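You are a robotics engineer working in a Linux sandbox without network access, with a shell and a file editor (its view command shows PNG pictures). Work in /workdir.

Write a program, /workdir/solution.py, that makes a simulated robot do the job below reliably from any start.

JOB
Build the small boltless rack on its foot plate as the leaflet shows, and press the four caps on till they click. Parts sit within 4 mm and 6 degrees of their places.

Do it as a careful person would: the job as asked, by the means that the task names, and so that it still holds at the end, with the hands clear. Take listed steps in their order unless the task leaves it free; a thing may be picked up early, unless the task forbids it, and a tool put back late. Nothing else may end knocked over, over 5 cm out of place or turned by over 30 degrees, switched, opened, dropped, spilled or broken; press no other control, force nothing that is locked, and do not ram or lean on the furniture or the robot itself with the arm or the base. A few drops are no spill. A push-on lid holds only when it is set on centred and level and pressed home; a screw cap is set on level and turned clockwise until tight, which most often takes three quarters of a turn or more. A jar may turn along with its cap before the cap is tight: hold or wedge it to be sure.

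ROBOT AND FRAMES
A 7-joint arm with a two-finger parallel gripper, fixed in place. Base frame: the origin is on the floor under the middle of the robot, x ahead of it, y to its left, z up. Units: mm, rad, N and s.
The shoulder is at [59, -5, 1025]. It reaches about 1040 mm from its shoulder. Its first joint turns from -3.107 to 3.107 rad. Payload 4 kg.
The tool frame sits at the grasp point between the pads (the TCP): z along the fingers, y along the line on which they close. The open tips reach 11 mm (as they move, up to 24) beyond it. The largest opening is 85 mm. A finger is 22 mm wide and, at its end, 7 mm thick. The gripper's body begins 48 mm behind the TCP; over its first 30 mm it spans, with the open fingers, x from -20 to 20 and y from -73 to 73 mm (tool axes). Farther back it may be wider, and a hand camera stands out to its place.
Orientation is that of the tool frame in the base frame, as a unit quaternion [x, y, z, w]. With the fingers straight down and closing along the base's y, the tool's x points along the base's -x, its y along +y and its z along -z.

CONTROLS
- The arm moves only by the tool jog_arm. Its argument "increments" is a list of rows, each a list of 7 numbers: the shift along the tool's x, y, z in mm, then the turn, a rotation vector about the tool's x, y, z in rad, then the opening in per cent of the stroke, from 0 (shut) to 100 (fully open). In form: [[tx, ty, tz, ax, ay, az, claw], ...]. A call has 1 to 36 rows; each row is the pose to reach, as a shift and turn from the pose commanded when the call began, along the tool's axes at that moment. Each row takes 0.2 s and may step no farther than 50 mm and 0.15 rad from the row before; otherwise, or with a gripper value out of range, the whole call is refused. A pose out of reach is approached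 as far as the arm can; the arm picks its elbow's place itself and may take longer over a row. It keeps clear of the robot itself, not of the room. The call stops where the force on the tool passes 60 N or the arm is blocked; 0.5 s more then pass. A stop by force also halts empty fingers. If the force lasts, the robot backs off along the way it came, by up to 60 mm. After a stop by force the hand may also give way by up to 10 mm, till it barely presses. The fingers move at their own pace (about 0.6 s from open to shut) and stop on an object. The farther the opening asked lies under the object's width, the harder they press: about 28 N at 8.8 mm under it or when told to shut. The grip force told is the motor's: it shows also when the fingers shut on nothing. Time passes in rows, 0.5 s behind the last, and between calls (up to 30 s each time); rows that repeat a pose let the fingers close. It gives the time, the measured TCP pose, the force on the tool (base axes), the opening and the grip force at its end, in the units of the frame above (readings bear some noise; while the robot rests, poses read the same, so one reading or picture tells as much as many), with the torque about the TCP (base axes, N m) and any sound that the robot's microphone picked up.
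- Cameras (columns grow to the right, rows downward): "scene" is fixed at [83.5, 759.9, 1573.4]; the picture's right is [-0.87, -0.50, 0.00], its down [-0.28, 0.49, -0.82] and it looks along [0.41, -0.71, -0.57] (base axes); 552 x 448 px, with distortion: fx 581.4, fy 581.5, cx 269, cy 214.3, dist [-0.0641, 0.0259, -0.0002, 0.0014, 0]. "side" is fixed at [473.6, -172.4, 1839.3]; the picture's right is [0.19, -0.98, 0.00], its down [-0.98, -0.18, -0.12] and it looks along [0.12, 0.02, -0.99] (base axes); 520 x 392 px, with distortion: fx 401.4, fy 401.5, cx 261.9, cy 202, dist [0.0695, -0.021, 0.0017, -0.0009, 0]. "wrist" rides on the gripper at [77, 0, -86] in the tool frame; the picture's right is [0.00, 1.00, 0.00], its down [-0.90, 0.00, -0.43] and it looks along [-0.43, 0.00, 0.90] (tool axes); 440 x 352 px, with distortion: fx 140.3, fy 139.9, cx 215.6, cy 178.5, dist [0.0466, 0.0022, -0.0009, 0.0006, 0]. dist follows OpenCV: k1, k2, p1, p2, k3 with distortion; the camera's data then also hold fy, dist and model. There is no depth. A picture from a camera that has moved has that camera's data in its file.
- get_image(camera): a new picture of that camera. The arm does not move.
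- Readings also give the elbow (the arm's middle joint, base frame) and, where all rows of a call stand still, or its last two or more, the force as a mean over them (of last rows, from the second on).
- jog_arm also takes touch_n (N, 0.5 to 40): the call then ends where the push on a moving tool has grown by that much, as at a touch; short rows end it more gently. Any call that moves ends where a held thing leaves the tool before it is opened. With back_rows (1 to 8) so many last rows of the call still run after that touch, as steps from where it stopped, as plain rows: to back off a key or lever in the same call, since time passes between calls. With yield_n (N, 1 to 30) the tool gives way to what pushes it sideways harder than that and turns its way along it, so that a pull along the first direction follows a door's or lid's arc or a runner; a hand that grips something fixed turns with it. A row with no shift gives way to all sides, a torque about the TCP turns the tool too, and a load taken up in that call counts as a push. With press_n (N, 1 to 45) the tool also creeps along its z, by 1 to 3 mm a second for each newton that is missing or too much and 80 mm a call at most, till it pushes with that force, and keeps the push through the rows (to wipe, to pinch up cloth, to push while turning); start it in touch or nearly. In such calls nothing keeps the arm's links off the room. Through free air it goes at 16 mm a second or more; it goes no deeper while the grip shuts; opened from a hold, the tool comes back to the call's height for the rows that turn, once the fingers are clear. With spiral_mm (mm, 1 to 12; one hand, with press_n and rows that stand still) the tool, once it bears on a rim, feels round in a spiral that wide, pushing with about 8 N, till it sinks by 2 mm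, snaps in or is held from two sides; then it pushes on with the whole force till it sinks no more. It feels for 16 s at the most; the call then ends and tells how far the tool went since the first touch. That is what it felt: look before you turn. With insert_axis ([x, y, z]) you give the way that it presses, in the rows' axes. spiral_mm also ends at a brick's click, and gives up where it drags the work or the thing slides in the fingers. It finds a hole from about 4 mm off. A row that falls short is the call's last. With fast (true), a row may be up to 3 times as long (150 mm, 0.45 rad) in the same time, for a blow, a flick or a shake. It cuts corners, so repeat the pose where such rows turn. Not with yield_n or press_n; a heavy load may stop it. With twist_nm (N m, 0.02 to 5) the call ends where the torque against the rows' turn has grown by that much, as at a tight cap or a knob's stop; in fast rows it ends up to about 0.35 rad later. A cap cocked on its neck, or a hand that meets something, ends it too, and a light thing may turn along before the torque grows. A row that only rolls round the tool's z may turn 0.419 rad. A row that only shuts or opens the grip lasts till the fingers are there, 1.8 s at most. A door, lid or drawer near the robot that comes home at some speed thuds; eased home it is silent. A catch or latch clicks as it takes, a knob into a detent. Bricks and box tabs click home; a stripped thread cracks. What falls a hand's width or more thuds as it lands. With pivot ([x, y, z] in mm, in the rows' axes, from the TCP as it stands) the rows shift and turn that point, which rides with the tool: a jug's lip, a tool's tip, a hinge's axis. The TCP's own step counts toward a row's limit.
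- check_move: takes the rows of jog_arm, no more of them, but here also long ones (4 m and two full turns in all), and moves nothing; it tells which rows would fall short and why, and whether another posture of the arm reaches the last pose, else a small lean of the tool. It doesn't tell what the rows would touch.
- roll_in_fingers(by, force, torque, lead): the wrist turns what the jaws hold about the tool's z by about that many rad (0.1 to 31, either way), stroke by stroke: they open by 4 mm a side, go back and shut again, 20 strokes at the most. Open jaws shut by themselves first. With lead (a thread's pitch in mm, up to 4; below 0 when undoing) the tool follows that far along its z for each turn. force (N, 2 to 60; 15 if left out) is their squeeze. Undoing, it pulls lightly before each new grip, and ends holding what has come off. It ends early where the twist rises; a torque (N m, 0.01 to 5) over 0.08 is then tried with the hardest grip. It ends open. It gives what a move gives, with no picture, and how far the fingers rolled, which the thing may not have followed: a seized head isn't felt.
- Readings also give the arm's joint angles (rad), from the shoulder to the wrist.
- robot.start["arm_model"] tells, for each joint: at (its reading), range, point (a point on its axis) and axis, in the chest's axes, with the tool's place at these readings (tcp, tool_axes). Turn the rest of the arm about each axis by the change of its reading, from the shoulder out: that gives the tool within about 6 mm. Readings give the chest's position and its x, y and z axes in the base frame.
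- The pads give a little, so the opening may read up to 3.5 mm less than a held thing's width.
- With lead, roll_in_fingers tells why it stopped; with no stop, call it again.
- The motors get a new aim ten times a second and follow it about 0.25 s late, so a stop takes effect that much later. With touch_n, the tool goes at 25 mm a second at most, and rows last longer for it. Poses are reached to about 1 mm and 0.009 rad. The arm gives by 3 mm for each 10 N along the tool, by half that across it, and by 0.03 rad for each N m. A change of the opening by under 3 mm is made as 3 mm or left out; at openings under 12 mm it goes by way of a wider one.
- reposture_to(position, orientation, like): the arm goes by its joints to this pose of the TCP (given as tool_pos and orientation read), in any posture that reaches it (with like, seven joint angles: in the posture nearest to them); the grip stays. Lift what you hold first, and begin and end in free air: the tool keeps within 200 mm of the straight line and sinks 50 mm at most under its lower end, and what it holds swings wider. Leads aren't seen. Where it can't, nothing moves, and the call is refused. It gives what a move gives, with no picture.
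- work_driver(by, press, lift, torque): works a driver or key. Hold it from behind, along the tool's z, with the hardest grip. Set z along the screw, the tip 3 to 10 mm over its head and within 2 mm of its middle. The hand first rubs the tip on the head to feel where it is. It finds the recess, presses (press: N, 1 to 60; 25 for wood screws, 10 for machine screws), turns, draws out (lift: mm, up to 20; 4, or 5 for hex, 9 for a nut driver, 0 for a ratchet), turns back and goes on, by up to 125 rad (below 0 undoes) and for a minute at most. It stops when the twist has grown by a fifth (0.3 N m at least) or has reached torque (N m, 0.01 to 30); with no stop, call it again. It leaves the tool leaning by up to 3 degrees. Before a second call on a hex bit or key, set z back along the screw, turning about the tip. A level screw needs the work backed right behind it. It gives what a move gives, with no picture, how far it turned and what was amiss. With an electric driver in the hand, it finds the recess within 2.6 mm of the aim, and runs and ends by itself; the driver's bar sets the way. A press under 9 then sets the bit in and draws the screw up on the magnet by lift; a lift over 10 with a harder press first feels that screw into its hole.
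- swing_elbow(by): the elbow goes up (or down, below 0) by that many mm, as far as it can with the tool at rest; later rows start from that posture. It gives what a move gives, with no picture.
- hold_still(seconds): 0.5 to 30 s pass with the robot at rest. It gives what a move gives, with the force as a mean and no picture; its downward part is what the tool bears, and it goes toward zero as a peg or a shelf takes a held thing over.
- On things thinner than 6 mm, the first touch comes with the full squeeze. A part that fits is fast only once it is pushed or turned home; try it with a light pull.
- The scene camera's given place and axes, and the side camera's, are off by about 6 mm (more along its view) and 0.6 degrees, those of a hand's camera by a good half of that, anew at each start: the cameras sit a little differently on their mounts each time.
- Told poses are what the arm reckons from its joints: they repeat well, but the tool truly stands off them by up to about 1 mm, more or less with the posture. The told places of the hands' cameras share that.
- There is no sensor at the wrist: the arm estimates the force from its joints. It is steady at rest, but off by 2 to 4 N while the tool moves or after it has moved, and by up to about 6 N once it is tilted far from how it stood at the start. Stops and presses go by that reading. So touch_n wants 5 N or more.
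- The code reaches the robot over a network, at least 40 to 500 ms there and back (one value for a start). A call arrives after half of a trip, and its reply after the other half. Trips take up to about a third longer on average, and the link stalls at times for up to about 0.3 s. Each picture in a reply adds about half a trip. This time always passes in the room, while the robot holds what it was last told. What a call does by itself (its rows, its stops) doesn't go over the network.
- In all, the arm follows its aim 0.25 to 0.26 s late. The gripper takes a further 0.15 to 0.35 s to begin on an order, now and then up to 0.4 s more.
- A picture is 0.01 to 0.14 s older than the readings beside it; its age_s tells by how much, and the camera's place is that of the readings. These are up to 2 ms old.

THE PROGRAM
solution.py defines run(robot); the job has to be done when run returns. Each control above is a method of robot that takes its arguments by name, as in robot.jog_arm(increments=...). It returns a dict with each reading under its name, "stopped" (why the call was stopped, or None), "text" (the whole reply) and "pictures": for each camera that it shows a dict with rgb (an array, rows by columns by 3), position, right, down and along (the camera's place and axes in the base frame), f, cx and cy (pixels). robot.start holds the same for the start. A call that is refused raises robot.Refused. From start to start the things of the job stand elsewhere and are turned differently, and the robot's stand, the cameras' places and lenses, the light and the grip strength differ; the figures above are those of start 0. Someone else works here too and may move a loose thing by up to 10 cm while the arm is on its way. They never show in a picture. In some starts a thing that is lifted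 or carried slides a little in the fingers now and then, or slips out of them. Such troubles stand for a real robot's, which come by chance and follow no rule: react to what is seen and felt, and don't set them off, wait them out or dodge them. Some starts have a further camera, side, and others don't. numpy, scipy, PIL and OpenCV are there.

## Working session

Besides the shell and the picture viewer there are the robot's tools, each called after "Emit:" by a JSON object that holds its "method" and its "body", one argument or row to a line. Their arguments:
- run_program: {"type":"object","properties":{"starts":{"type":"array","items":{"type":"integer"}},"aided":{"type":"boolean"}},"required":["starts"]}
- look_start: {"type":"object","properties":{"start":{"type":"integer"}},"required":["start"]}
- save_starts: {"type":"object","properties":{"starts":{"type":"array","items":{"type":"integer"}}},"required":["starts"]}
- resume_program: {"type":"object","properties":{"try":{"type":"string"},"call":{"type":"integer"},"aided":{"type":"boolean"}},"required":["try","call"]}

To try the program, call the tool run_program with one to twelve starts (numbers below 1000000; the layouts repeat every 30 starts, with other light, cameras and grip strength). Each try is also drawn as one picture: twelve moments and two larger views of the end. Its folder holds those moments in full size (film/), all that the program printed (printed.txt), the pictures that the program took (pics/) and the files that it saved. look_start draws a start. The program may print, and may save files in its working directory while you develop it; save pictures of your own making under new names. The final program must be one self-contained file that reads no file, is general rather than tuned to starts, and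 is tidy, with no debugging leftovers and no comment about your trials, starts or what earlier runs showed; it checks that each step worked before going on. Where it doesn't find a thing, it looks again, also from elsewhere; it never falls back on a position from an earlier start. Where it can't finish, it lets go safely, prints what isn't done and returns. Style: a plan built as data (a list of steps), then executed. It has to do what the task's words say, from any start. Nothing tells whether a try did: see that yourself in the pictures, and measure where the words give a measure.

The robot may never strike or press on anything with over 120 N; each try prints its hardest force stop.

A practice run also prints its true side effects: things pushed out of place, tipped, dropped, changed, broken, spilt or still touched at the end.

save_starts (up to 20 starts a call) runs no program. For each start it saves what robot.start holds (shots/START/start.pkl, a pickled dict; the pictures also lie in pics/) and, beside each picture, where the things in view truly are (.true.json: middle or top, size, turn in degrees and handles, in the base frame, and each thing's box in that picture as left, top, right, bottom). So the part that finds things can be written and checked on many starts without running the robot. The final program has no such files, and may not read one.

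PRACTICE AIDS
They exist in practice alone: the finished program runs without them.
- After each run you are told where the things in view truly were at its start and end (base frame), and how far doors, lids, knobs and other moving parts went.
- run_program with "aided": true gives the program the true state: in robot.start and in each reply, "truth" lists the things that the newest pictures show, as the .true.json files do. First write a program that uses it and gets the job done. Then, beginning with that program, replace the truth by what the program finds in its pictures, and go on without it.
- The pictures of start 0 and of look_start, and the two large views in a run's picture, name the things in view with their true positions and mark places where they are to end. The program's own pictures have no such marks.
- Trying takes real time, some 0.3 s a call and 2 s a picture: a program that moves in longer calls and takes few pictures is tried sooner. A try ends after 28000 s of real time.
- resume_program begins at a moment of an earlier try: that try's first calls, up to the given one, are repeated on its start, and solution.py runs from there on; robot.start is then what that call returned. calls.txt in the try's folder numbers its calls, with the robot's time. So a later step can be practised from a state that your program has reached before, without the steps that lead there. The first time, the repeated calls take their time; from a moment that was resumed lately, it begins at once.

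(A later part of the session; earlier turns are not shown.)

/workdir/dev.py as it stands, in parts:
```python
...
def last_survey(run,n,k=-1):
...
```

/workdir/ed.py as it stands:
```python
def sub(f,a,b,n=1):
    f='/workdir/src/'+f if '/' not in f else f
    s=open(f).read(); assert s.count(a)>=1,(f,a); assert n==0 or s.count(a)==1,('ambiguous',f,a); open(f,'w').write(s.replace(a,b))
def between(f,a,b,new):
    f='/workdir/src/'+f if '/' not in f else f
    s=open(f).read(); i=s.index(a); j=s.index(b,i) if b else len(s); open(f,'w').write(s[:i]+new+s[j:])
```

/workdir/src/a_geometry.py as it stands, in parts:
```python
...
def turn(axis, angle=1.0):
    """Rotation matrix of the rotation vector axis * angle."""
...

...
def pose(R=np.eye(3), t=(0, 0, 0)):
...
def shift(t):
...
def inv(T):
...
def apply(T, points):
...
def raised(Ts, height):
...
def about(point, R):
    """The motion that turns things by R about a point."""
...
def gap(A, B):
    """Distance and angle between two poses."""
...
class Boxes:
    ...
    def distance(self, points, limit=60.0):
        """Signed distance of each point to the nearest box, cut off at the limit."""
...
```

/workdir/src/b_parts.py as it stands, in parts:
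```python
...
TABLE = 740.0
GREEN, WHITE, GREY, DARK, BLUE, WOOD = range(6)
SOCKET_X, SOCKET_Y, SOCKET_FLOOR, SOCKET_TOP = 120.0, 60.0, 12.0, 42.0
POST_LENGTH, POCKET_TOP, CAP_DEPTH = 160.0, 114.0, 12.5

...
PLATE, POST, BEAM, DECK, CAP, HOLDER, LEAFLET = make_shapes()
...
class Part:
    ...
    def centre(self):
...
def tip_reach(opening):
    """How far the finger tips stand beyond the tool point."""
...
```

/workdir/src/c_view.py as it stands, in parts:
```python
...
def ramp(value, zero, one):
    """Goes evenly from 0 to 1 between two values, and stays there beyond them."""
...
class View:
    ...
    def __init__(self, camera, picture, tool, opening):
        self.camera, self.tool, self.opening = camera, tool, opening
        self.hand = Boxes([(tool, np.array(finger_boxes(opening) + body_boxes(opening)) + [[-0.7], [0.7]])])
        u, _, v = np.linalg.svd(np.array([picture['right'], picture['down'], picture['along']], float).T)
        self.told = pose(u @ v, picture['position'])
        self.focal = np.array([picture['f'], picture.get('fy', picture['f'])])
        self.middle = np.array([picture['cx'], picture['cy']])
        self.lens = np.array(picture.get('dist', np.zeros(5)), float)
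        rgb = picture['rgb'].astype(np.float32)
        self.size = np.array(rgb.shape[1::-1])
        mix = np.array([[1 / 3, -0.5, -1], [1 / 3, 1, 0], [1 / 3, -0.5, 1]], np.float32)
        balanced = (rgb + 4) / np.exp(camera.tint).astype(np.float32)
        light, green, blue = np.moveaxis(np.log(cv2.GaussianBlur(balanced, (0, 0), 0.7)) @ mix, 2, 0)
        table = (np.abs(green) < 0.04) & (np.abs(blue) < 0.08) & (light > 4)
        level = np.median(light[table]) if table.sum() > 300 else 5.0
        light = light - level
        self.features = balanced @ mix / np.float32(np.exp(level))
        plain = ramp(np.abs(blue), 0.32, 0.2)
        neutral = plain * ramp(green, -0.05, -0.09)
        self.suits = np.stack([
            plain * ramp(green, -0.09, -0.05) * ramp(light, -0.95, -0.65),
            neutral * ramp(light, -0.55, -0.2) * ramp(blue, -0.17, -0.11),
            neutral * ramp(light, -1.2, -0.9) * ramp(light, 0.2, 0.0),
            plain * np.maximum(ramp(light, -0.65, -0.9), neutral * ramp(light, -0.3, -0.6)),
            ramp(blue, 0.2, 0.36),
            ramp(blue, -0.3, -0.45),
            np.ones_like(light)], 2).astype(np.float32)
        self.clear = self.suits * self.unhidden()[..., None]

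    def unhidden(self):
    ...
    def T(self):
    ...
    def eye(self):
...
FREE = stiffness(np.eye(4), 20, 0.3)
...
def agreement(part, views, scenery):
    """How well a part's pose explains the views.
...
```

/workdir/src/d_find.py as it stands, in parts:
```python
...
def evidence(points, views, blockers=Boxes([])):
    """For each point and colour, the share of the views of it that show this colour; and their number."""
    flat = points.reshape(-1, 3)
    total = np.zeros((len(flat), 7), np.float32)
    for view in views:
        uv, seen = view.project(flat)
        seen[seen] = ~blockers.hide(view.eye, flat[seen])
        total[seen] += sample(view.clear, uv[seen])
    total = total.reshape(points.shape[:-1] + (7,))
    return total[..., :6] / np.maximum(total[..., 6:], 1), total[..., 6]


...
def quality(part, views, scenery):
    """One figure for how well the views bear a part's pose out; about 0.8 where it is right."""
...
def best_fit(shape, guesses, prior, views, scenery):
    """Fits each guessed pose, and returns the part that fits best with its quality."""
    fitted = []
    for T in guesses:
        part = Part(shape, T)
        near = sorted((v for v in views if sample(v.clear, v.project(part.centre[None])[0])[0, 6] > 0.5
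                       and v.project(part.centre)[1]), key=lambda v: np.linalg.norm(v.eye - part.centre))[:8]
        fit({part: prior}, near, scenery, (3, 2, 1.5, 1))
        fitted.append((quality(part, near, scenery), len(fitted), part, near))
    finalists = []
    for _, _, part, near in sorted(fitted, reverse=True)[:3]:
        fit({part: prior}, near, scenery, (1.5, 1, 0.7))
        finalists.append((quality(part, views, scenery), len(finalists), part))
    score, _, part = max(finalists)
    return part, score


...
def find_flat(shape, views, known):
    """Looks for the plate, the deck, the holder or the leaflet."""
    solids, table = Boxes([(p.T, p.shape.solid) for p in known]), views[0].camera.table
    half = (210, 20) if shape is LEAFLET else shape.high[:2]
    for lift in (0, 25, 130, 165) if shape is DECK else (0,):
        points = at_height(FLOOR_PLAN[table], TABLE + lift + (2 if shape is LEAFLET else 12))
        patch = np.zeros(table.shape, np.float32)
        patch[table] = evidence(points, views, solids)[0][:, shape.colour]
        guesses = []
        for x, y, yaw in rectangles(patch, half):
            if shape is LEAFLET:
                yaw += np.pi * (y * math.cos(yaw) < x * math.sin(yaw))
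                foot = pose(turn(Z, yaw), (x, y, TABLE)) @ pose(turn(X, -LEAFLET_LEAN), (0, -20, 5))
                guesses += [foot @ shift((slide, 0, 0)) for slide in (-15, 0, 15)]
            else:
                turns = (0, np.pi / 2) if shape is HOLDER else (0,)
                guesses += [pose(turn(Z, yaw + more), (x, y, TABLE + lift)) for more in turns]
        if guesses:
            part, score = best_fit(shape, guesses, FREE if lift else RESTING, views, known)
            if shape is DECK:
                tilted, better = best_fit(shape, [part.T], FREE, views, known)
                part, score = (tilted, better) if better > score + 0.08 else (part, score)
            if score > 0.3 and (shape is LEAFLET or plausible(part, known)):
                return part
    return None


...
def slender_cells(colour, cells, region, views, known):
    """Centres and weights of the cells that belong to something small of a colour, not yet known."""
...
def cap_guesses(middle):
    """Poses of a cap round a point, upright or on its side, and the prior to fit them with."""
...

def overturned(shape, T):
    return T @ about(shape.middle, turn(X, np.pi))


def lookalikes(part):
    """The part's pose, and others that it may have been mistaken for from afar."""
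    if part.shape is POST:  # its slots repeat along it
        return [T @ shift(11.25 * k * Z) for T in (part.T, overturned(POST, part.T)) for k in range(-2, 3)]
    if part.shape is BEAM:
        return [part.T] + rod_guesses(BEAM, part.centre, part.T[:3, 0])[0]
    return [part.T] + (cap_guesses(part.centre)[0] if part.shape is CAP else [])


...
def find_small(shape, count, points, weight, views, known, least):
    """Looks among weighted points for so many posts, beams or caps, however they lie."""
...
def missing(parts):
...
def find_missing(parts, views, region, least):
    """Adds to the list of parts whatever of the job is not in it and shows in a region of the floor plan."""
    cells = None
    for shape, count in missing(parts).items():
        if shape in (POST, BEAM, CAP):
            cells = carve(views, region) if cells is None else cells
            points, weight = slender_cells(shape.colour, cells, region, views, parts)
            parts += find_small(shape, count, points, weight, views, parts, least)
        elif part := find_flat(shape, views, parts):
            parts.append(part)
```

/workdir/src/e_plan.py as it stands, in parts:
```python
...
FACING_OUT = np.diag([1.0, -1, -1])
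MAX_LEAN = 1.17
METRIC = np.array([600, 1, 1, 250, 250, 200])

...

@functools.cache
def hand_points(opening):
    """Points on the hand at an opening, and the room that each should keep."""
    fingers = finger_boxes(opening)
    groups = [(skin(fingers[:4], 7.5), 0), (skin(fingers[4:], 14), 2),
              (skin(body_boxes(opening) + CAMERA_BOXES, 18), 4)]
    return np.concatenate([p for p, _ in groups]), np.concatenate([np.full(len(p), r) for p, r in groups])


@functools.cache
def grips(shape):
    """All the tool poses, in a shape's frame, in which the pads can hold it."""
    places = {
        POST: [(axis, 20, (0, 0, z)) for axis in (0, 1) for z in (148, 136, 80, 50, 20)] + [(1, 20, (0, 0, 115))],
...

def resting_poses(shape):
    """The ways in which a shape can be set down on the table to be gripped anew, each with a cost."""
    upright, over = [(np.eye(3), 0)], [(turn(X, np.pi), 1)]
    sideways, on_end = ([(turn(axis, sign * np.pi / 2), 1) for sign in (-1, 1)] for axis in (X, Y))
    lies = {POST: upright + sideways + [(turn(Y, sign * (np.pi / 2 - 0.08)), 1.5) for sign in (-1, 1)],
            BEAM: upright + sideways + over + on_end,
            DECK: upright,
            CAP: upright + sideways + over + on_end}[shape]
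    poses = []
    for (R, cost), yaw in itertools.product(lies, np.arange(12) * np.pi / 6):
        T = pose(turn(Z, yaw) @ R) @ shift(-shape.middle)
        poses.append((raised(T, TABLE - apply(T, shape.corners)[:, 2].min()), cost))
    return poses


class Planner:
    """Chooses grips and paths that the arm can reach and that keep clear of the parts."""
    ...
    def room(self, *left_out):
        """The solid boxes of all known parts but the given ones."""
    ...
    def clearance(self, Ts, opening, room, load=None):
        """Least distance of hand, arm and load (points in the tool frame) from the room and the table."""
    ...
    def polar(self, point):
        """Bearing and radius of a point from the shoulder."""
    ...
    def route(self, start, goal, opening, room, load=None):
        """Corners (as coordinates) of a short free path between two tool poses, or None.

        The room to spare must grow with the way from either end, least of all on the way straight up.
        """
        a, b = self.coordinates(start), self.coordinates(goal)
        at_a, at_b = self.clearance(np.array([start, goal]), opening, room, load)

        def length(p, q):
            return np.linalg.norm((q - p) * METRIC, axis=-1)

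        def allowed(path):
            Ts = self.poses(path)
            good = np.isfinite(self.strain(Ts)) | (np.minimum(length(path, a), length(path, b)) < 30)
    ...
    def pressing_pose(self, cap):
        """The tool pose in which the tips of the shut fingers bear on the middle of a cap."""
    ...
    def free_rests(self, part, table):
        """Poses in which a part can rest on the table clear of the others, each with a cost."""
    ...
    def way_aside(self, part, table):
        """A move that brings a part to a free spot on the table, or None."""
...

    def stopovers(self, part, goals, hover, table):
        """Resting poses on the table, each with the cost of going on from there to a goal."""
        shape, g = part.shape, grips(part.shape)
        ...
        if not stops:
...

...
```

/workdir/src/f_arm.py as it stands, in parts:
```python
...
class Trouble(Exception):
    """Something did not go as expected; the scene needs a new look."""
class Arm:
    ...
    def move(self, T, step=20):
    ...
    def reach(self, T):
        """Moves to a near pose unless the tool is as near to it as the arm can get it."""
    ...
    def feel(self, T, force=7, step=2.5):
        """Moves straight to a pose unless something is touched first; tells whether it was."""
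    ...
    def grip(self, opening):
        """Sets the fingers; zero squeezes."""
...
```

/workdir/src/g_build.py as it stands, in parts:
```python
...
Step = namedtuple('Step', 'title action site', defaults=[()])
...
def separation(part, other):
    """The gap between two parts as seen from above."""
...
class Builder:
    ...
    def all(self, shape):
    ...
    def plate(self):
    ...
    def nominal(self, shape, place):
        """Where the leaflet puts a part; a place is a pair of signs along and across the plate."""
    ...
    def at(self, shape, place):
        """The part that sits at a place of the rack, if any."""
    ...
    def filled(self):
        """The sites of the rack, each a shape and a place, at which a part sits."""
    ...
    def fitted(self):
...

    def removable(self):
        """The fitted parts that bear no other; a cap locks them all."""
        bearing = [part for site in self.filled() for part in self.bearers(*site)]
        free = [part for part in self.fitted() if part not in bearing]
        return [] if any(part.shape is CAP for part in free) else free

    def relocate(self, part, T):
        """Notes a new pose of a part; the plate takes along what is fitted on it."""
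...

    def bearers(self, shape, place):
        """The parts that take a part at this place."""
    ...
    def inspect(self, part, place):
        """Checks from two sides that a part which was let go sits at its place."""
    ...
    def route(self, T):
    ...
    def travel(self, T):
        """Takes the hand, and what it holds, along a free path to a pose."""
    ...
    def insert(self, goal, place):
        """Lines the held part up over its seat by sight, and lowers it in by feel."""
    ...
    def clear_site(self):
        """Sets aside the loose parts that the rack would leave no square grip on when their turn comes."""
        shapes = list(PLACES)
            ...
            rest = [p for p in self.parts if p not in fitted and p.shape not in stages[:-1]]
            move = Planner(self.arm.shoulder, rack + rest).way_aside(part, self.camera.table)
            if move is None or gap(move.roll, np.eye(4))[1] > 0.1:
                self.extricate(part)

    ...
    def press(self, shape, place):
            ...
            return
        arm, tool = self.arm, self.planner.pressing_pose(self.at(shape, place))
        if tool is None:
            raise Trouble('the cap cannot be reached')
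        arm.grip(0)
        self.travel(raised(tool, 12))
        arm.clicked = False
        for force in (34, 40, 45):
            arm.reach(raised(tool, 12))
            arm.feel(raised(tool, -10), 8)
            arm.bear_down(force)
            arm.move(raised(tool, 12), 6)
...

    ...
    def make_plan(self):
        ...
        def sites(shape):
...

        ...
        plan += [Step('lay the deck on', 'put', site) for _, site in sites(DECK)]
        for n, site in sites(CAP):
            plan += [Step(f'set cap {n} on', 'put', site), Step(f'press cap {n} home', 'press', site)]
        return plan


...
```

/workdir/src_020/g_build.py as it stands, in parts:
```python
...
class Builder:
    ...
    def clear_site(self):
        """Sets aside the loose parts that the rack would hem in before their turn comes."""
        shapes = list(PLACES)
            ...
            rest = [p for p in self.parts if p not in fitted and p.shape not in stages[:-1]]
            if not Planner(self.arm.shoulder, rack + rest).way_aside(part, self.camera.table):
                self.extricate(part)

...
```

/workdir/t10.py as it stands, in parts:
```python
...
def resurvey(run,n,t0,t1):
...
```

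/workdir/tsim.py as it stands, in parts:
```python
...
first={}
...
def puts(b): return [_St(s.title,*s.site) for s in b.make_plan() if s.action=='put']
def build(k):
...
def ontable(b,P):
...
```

View /workdir/v1.png

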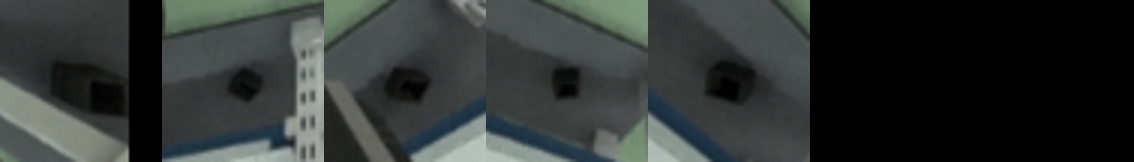

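```bash
cd /workdir && cp -r src src_022 && cat > /tmp/e3.py <<'E'
import sys; sys.path.insert(0,'/workdir')
from ed import *
b,c,d,e,g=('src/%s.py'%n for n in ('b_parts','c_view','d_find','e_plan','g_build'))
# route
sub(e,'''        at_a, at_b = self.clearance(np.array([start, goal]), opening, room, load)
''','''        at_a, at_b = (min(c, 0.7 * c) for c in self.clearance(np.array([start, goal]), opening, room, load))
''')
# dark spots
sub(b,'GREEN, WHITE, GREY, DARK, BLUE, WOOD = range(6)','GREEN, WHITE, GREY, DARK, BLUE, WOOD, SPOT, ANY = range(8)  # a spot is dark even against what is round it')
sub(c,'''        self.suits = np.stack([
''','''        dark = plain * np.maximum(ramp(light, -0.65, -0.9), neutral * ramp(light, -0.3, -0.6))
        around = cv2.medianBlur((255 * ramp(light, -3, 1)).astype(np.uint8), 31) * (4 / 255) - 3
        self.suits = np.stack([
''')
sub(c,'''            plain * np.maximum(ramp(light, -0.65, -0.9), neutral * ramp(light, -0.3, -0.6)),
            ramp(blue, 0.2, 0.36),
            ramp(blue, -0.3, -0.45),
''','''            dark,
            ramp(blue, 0.2, 0.36),
            ramp(blue, -0.3, -0.45),
            dark * ramp(light - around, -0.15, -0.35),
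''')
sub(d,'''    total = np.zeros((len(flat), 7), np.float32)''','''    total = np.zeros((len(flat), ANY + 1), np.float32)''')
sub(d,'''    total = total.reshape(points.shape[:-1] + (7,))
    return total[..., :6] / np.maximum(total[..., 6:], 1), total[..., 6]''','''    total = total.reshape(points.shape[:-1] + (ANY + 1,))
    return total / np.maximum(total[..., ANY:], 1), total[..., ANY]''')
sub(d,'[0])[0, 6] > 0.5','[0])[0, ANY] > 0.5')
sub(d,'''            points, weight = slender_cells(shape.colour, cells, region, views, parts)
            parts += find_small(shape, count, points, weight, views, parts, least)
''','''            for colour in (DARK, SPOT) if shape is CAP else (shape.colour,):
                if count := missing(parts)[shape]:
                    points, weight = slender_cells(colour, cells, region, views, parts)
                    parts += find_small(shape, count, points, weight, views, parts, least)
''')
sub(d,'    for shape, count in missing(parts).items():','    for shape in missing(parts):')
# caps
between(g,'    def removable(self):','    def relocate(','''    def removable(self):
        """The fitted parts that bear no other. Caps overhang the deck, and one that has clicked locks the rack."""
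        bearing = [part for site in self.filled() for part in self.bearers(*site)]
        free = [part for part in self.fitted() if part not in bearing]
        return [] if self.pressed else [part for part in free if part.shape is CAP] or free

''')
sub(g,'''            move = Planner(self.arm.shoulder, rack + rest).way_aside(part, self.camera.table)
            if move is None or gap(move.roll, np.eye(4))[1] > 0.1:
''','''            if not Planner(self.arm.shoulder, rack + rest).way_aside(part, self.camera.table):
''')
sub(g,'would leave no square grip on when their turn comes','would hem in before their turn comes')
sub(g,'''        for n, site in sites(CAP):
            plan += [Step(f'set cap {n} on', 'put', site), Step(f'press cap {n} home', 'press', site)]
''','''        plan += [Step(f'set cap {n} on', 'put', site) for n, site in sites(CAP)]
        plan += [Step(f'press cap {n} home', 'press', site) for n, site in sites(CAP)]
''')
sub(g,'''        arm, tool = self.arm, self.planner.pressing_pose(self.at(shape, place))
        if tool is None:
            raise Trouble('the cap cannot be reached')
        arm.grip(0)
        self.travel(raised(tool, 12))
        arm.clicked = False
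        for force in (34, 40, 45):
            arm.reach(raised(tool, 12))
            arm.feel(raised(tool, -10), 8)
''','''        arm, cap = self.arm, self.at(shape, place)
        self.inspect(cap, place)
        tool = self.planner.pressing_pose(cap)
        if tool is None:
            raise Trouble('the cap cannot be reached')
        arm.grip(0)
        self.travel(raised(tool, 12))
        arm.clicked = False
        for force in (34, 40, 45):
            arm.reach(raised(tool, 12))
            if not arm.feel(raised(tool, -10), 8):
                raise Trouble('the cap is not where it was')
''')
E
python /tmp/e3.py && grep -n "def relocate" src/g_build.py; for d in runs/01[89]* runs/02[01]*; do grep -A9 PRESS $d/log.txt | grep -E "  feel" ; done | awk '{print $3}' | sort | uniq -c; cat > t14.py <<'E'
exec(open('dev.py').read())
exec(open('t10.py').read().split("if __name__")[0].split('\n',1)[1])
def last(run,n,j=-1):
    L=[l.split()[0] for l in open(f'runs/{run}_start{n}/log.txt') if 'SURVEY' in l]
    return resurvey(run,n,float(L[j-1])+1,float(L[j]))
if __name__=='__main__':
  for n in (30,44):
    V,parts=last('022',n); k=len(parts); t=time.time()
    find_missing(parts,V,ndimage.binary_dilation(V[0].camera.table,iterations=3),0.42); print(n,[(p.shape.name,p.centre,p.T[2,2],quality(p,V,parts)) for p in parts[k:]],time.time()-t)
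E
OMP_NUM_THREADS=1 python t14.py
```

```text
95:    def relocate(self, part, T):
    122 True
30 [('cap', array([ 663.76, -115.57,  759.18]), np.float64(-0.9999999962855535), np.float64(0.5975033682831602))] 18.14901638031006
44 [] 0.001447439193725586
```

```bash
cd /workdir && cat > t15.py <<'E'
exec(open('t14.py').read().split("if __name__=='__main__':\n  for n")[0])
for run,n,j in (('022',59,-1),('022',59,2),('022',35,-1),('022',35,-2),('022',30,-1),('022',53,-1),('021',140,-1),('021',143,-1),('020',133,1)):
    V,parts=last(run,n,j); d=next((p for p in parts if p.shape is DECK),None)
    if d is None: print(run,n,'no deck'); continue
    o=[p for p in parts if p is not d]; out=[]
    for T in (d.T,d.T@about(9.5*Z,turn(X,np.pi))):
        p,q=best_fit(DECK,[T],FREE,V,o); a=agreement(p,V,o)
        out.append('z%.0f up%.2f low%.0f q%.2f n%d sup%.0f'%(p.centre[2],p.T[2,2],apply(p.T,DECK.corners)[:,2].min()-TABLE,q,a.judged,(a.outline-.5)*a.judged))
    print(run,n,len(V),' | '.join(out))
E
OMP_NUM_THREADS=1 python t15.py
```

```text
022 59 17 z787 up0.98 low16 q0.43 n1711 sup-125 | z770 up-0.96 low-1 q0.70 n1293 sup265
022 59 17 z789 up0.98 low17 q0.46 n1399 sup-57 | z770 up-0.96 low-1 q0.68 n1055 sup194
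022 35 15 z775 up1.00 low17 q0.52 n1289 sup29 | z758 up-1.00 low-1 q0.82 n1026 sup333
022 35 15 z775 up1.00 low16 q0.52 n1256 sup29 | z758 up-1.00 low-0 q0.79 n976 sup279
022 30 24 z885 up1.00 low127 q0.70 n1094 sup216 | z867 up-1.00 low109 q0.45 n839 sup-43
022 53 14 z886 up1.00 low127 q0.68 n1019 sup188 | z869 up-1.00 low108 q0.33 n711 sup-122
021 140 59 z886 up1.00 low127 q0.38 n5270 sup-611 | z866 up-1.00 low107 q0.26 n4002 sup-971
021 143 14 z758 up1.00 low-1 q0.79 n400 sup118 | z740 up-1.00 low-21 q0.59 n328 sup28
020 133 45 z758 up1.00 low-0 q0.75 n2772 sup686 | z741 up-1.00 low-17 q0.58 n2261 sup188
```

```bash
cd /workdir && cat > /tmp/e4.py <<'E'
import sys; sys.path.insert(0,'/workdir')
from ed import *
b,c,d,e,g=('src/%s.py'%n for n in ('b_parts','c_view','d_find','e_plan','g_build'))
sub(b,'POST_LENGTH, POCKET_TOP, CAP_DEPTH = 160.0, 114.0, 12.5','POST_LENGTH, POCKET_TOP, CAP_DEPTH, SHEET_LEVEL = 160.0, 114.0, 12.5, 9.5')
sub(d,'''def overturned(shape, T):
    return T @ about(shape.middle, turn(X, np.pi))
''','''def overturned(shape, T):
    """The pose upside down that looks most like T."""
    return T @ about(SHEET_LEVEL * Z if shape is DECK else shape.middle, turn(X, np.pi))
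''')
sub(d,'tilted, better = best_fit(shape, [part.T], FREE, views, known)','tilted, better = best_fit(shape, lookalikes(part), FREE, views, known)')
sub(d,'''    return [part.T] + (cap_guesses(part.centre)[0] if part.shape is CAP else [])
''','''    return [part.T] + (cap_guesses(part.centre)[0] if part.shape is CAP else [overturned(DECK, part.T)])
''')
sub(e,'''def resting_poses(shape):''','''@functools.cache
def end_grips():
    """Tool poses, in the deck's frame, in which the pads hold an end of its sheet by the faces; each with a cost."""
    rows = []
    for end, side, yaw, closing in itertools.product((-1, 1), (-35, 0, 35), 0.25 * np.arange(-3, 4), (Z, -Z)):
        along = turn(Z, yaw) @ X * -end
        tips = np.array([end * (89 + 11 * abs(math.sin(yaw))), side, SHEET_LEVEL])
        G = pose(np.c_[np.cross(closing, along), closing, along], tips - along * tip_reach(3))
        rows.append((G, abs(np.cross(tips, along)[2]) / 40 + abs(yaw)))
    return [np.array(column) for column in zip(*rows)]


def resting_poses(shape):''')
sub(e,'''    def stopovers(self''','''    def straddles(self, deck, T):
        """Yields (cost, index, tool) for the end grips on a deck at pose T, with the hand tipped up to clear the table.

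        The open hand slides on along its fingers, and the deck squares itself in them as it is lifted.
        """
        (G, costs), room = end_grips(), self.room(deck)
        down = -np.sign((T @ G)[:, 2, 1])
        for slope in (0.45, 0.62, 0.75):
            tools = T @ G @ np.array([about(15 * Z, turn(X, -slope * sign)) for sign in down])
            ways = np.array([tools @ shift(-back * Z) for back in (0, 25, 50)] + [raised(tools, h) for h in (60, 160)])
            strain = np.mean([self.strain(way) for way in ways], 0)
            for k in np.flatnonzero(np.isfinite(strain)):
                if self.clearance(ways[:, k], END_OPENING, room).min() > 1.5:
                    yield strain[k] + costs[k] + 4 * slope, k, tools[k]

    def way_over(self, deck, table):
        """An end grip, and the tool poses to take a deck that lies upside down and to leave it right way up."""
        rests = self.free_rests(deck, table)
        places = [place for T, _ in rests for place in self.straddles(deck, raised(T, 17))]
        pairs = [(cost + more, k, pick, place) for cost, k, pick in self.straddles(deck, deck.T)
                 for more, j, place in places if j == k]
        offered = Counter()
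        for _, k, pick, place in sorted(pairs, key=lambda pair: pair[0]):
            offered[k] += 1
            G = end_grips()[0][k]
            if offered[k] <= 3 and self.route(raised(pick, hang(pick, G) + 15), raised(place, hang(place, G) + 15), 3,
                                              self.room(deck), apply(inv(G), DECK.points)):
                return G, pick, place
        return None

    def stopovers(self''')
sub(e,'''def resting_poses(shape):''','''def hang(tool, G):
    """How far a tool pose must be raised for a deck in the end grip G to reach no deeper than its ribs did."""
    return tool[2, 3] - apply(tool @ inv(G), DECK.corners)[:, 2].min() - 35


def resting_poses(shape):''')
sub(e,'MAX_LEAN = 1.17\n','MAX_LEAN, END_OPENING = 1.17, 30\n')
E
python /tmp/e4.py; cat > t16.py <<'E'
import sys; SEED=int(sys.argv[1]); NN=int(sys.argv[2]); sys.argv=['','plain',str(SEED),'0']
exec(open('tsim.py').read().split('\nif __name__')[0])
def rep(b,d,tag):
    t=time.time(); n=len(list(b.planner.straddles(d,d.T))); w=b.planner.way_over(d,b.camera.table)
    print(tag,np.round(d.centre),'r%.0f'%b.planner.polar(d.centre)[1],'sep%.0f'%separation(d,b.plate),'picks',n,w and 'OK lean %.0f/%.0f hang %.0f'%(np.degrees(np.arccos(-w[1][2,2])),np.degrees(np.arccos(-w[2][2,2])),hang(w[2],w[0])),'%.0fs'%(time.time()-t),flush=True)
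if SEED==0:
  for n in (35,59):
    b=last_survey('022',n); d=b.all(DECK)[0]; d.T=overturned(DECK,d.T); rep(b,d,n)
for it in range(NN):
    k=first[rng.choice(sorted(first))]; b=build(k); steps=puts(b)
    for s in steps[:6]: next(p for p in b.all(s.shape) if p not in b.fitted()).T=b.nominal(s.shape,s.place)
    d=b.all(DECK)[0]; a,c=d.centre,b.plate.centre; room=b.planner.room(d)
    for _ in range(500):
        xy=a+(c-a)*rng.uniform(.4,1)+rng.normal(0,90,3); T=pose(turn(Z,rng.uniform(0,7))@turn(X,np.pi),(*xy[:2],TABLE+36)); P=apply(T,DECK.points)
        if room.distance(P).min()>1 and ontable(b,P): break
    else: continue
    d.T=T; rep(b,d,k[9:])
E
(OMP_NUM_THREADS=1 python t16.py 1 8 > /tmp/o1.txt 2>&1 &); OMP_NUM_THREADS=1 timeout 550 python t16.py 0 6; cat /tmp/o1.txt
```

```text
35 [ 689. -181.  758.] r655 sep50 picks 12 OK lean 55/54 hang 95 6s
59 [651. 113. 773.] r601 sep131 picks 55 OK lean 65/54 hang 95 6s
25 [ 712. -334.  758.] r732 sep0 picks 20 OK lean 54/54 hang 108 10s
49 [ 637. -453.  758.] r733 sep7 picks 19 OK lean 54/54 hang 108 9s
59 [ 661. -478.  758.] r768 sep1 picks 30 OK lean 54/54 hang 95 8s
35 [ 630. -435.  758.] r718 sep93 picks 30 OK lean 54/54 hang 108 5s
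144 [ 482. -527.  758.] r676 sep68 picks 18 OK lean 47/54 hang 113 11s
132 [ 591. -437.  758.] r688 sep16 picks 48 OK lean 54/54 hang 95 5s
44 [ 648. -370.  758.] r695 sep40 picks 0 None 7s
135 [ 732. -356.  758.] r761 sep0 picks 33 OK lean 54/54 hang 95 7s
130 [ 686. -422.  758.] r755 sep2 picks 0 None 5s
146 [ 730. -482.  758.] r825 sep76 picks 2 OK lean 47/54 hang 113 6s
132 [ 636. -406.  758.] r704 sep4 picks 0 None 6s
35 [ 627. -327.  758.] r654 sep2 picks 6 OK lean 54/54 hang 113 5s
22 [ 758. -461.  758.] r836 sep31 picks 0 None 2s
59 [ 557. -676.  758.] r839 sep181 picks 22 OK lean 54/54 hang 95 13s
```

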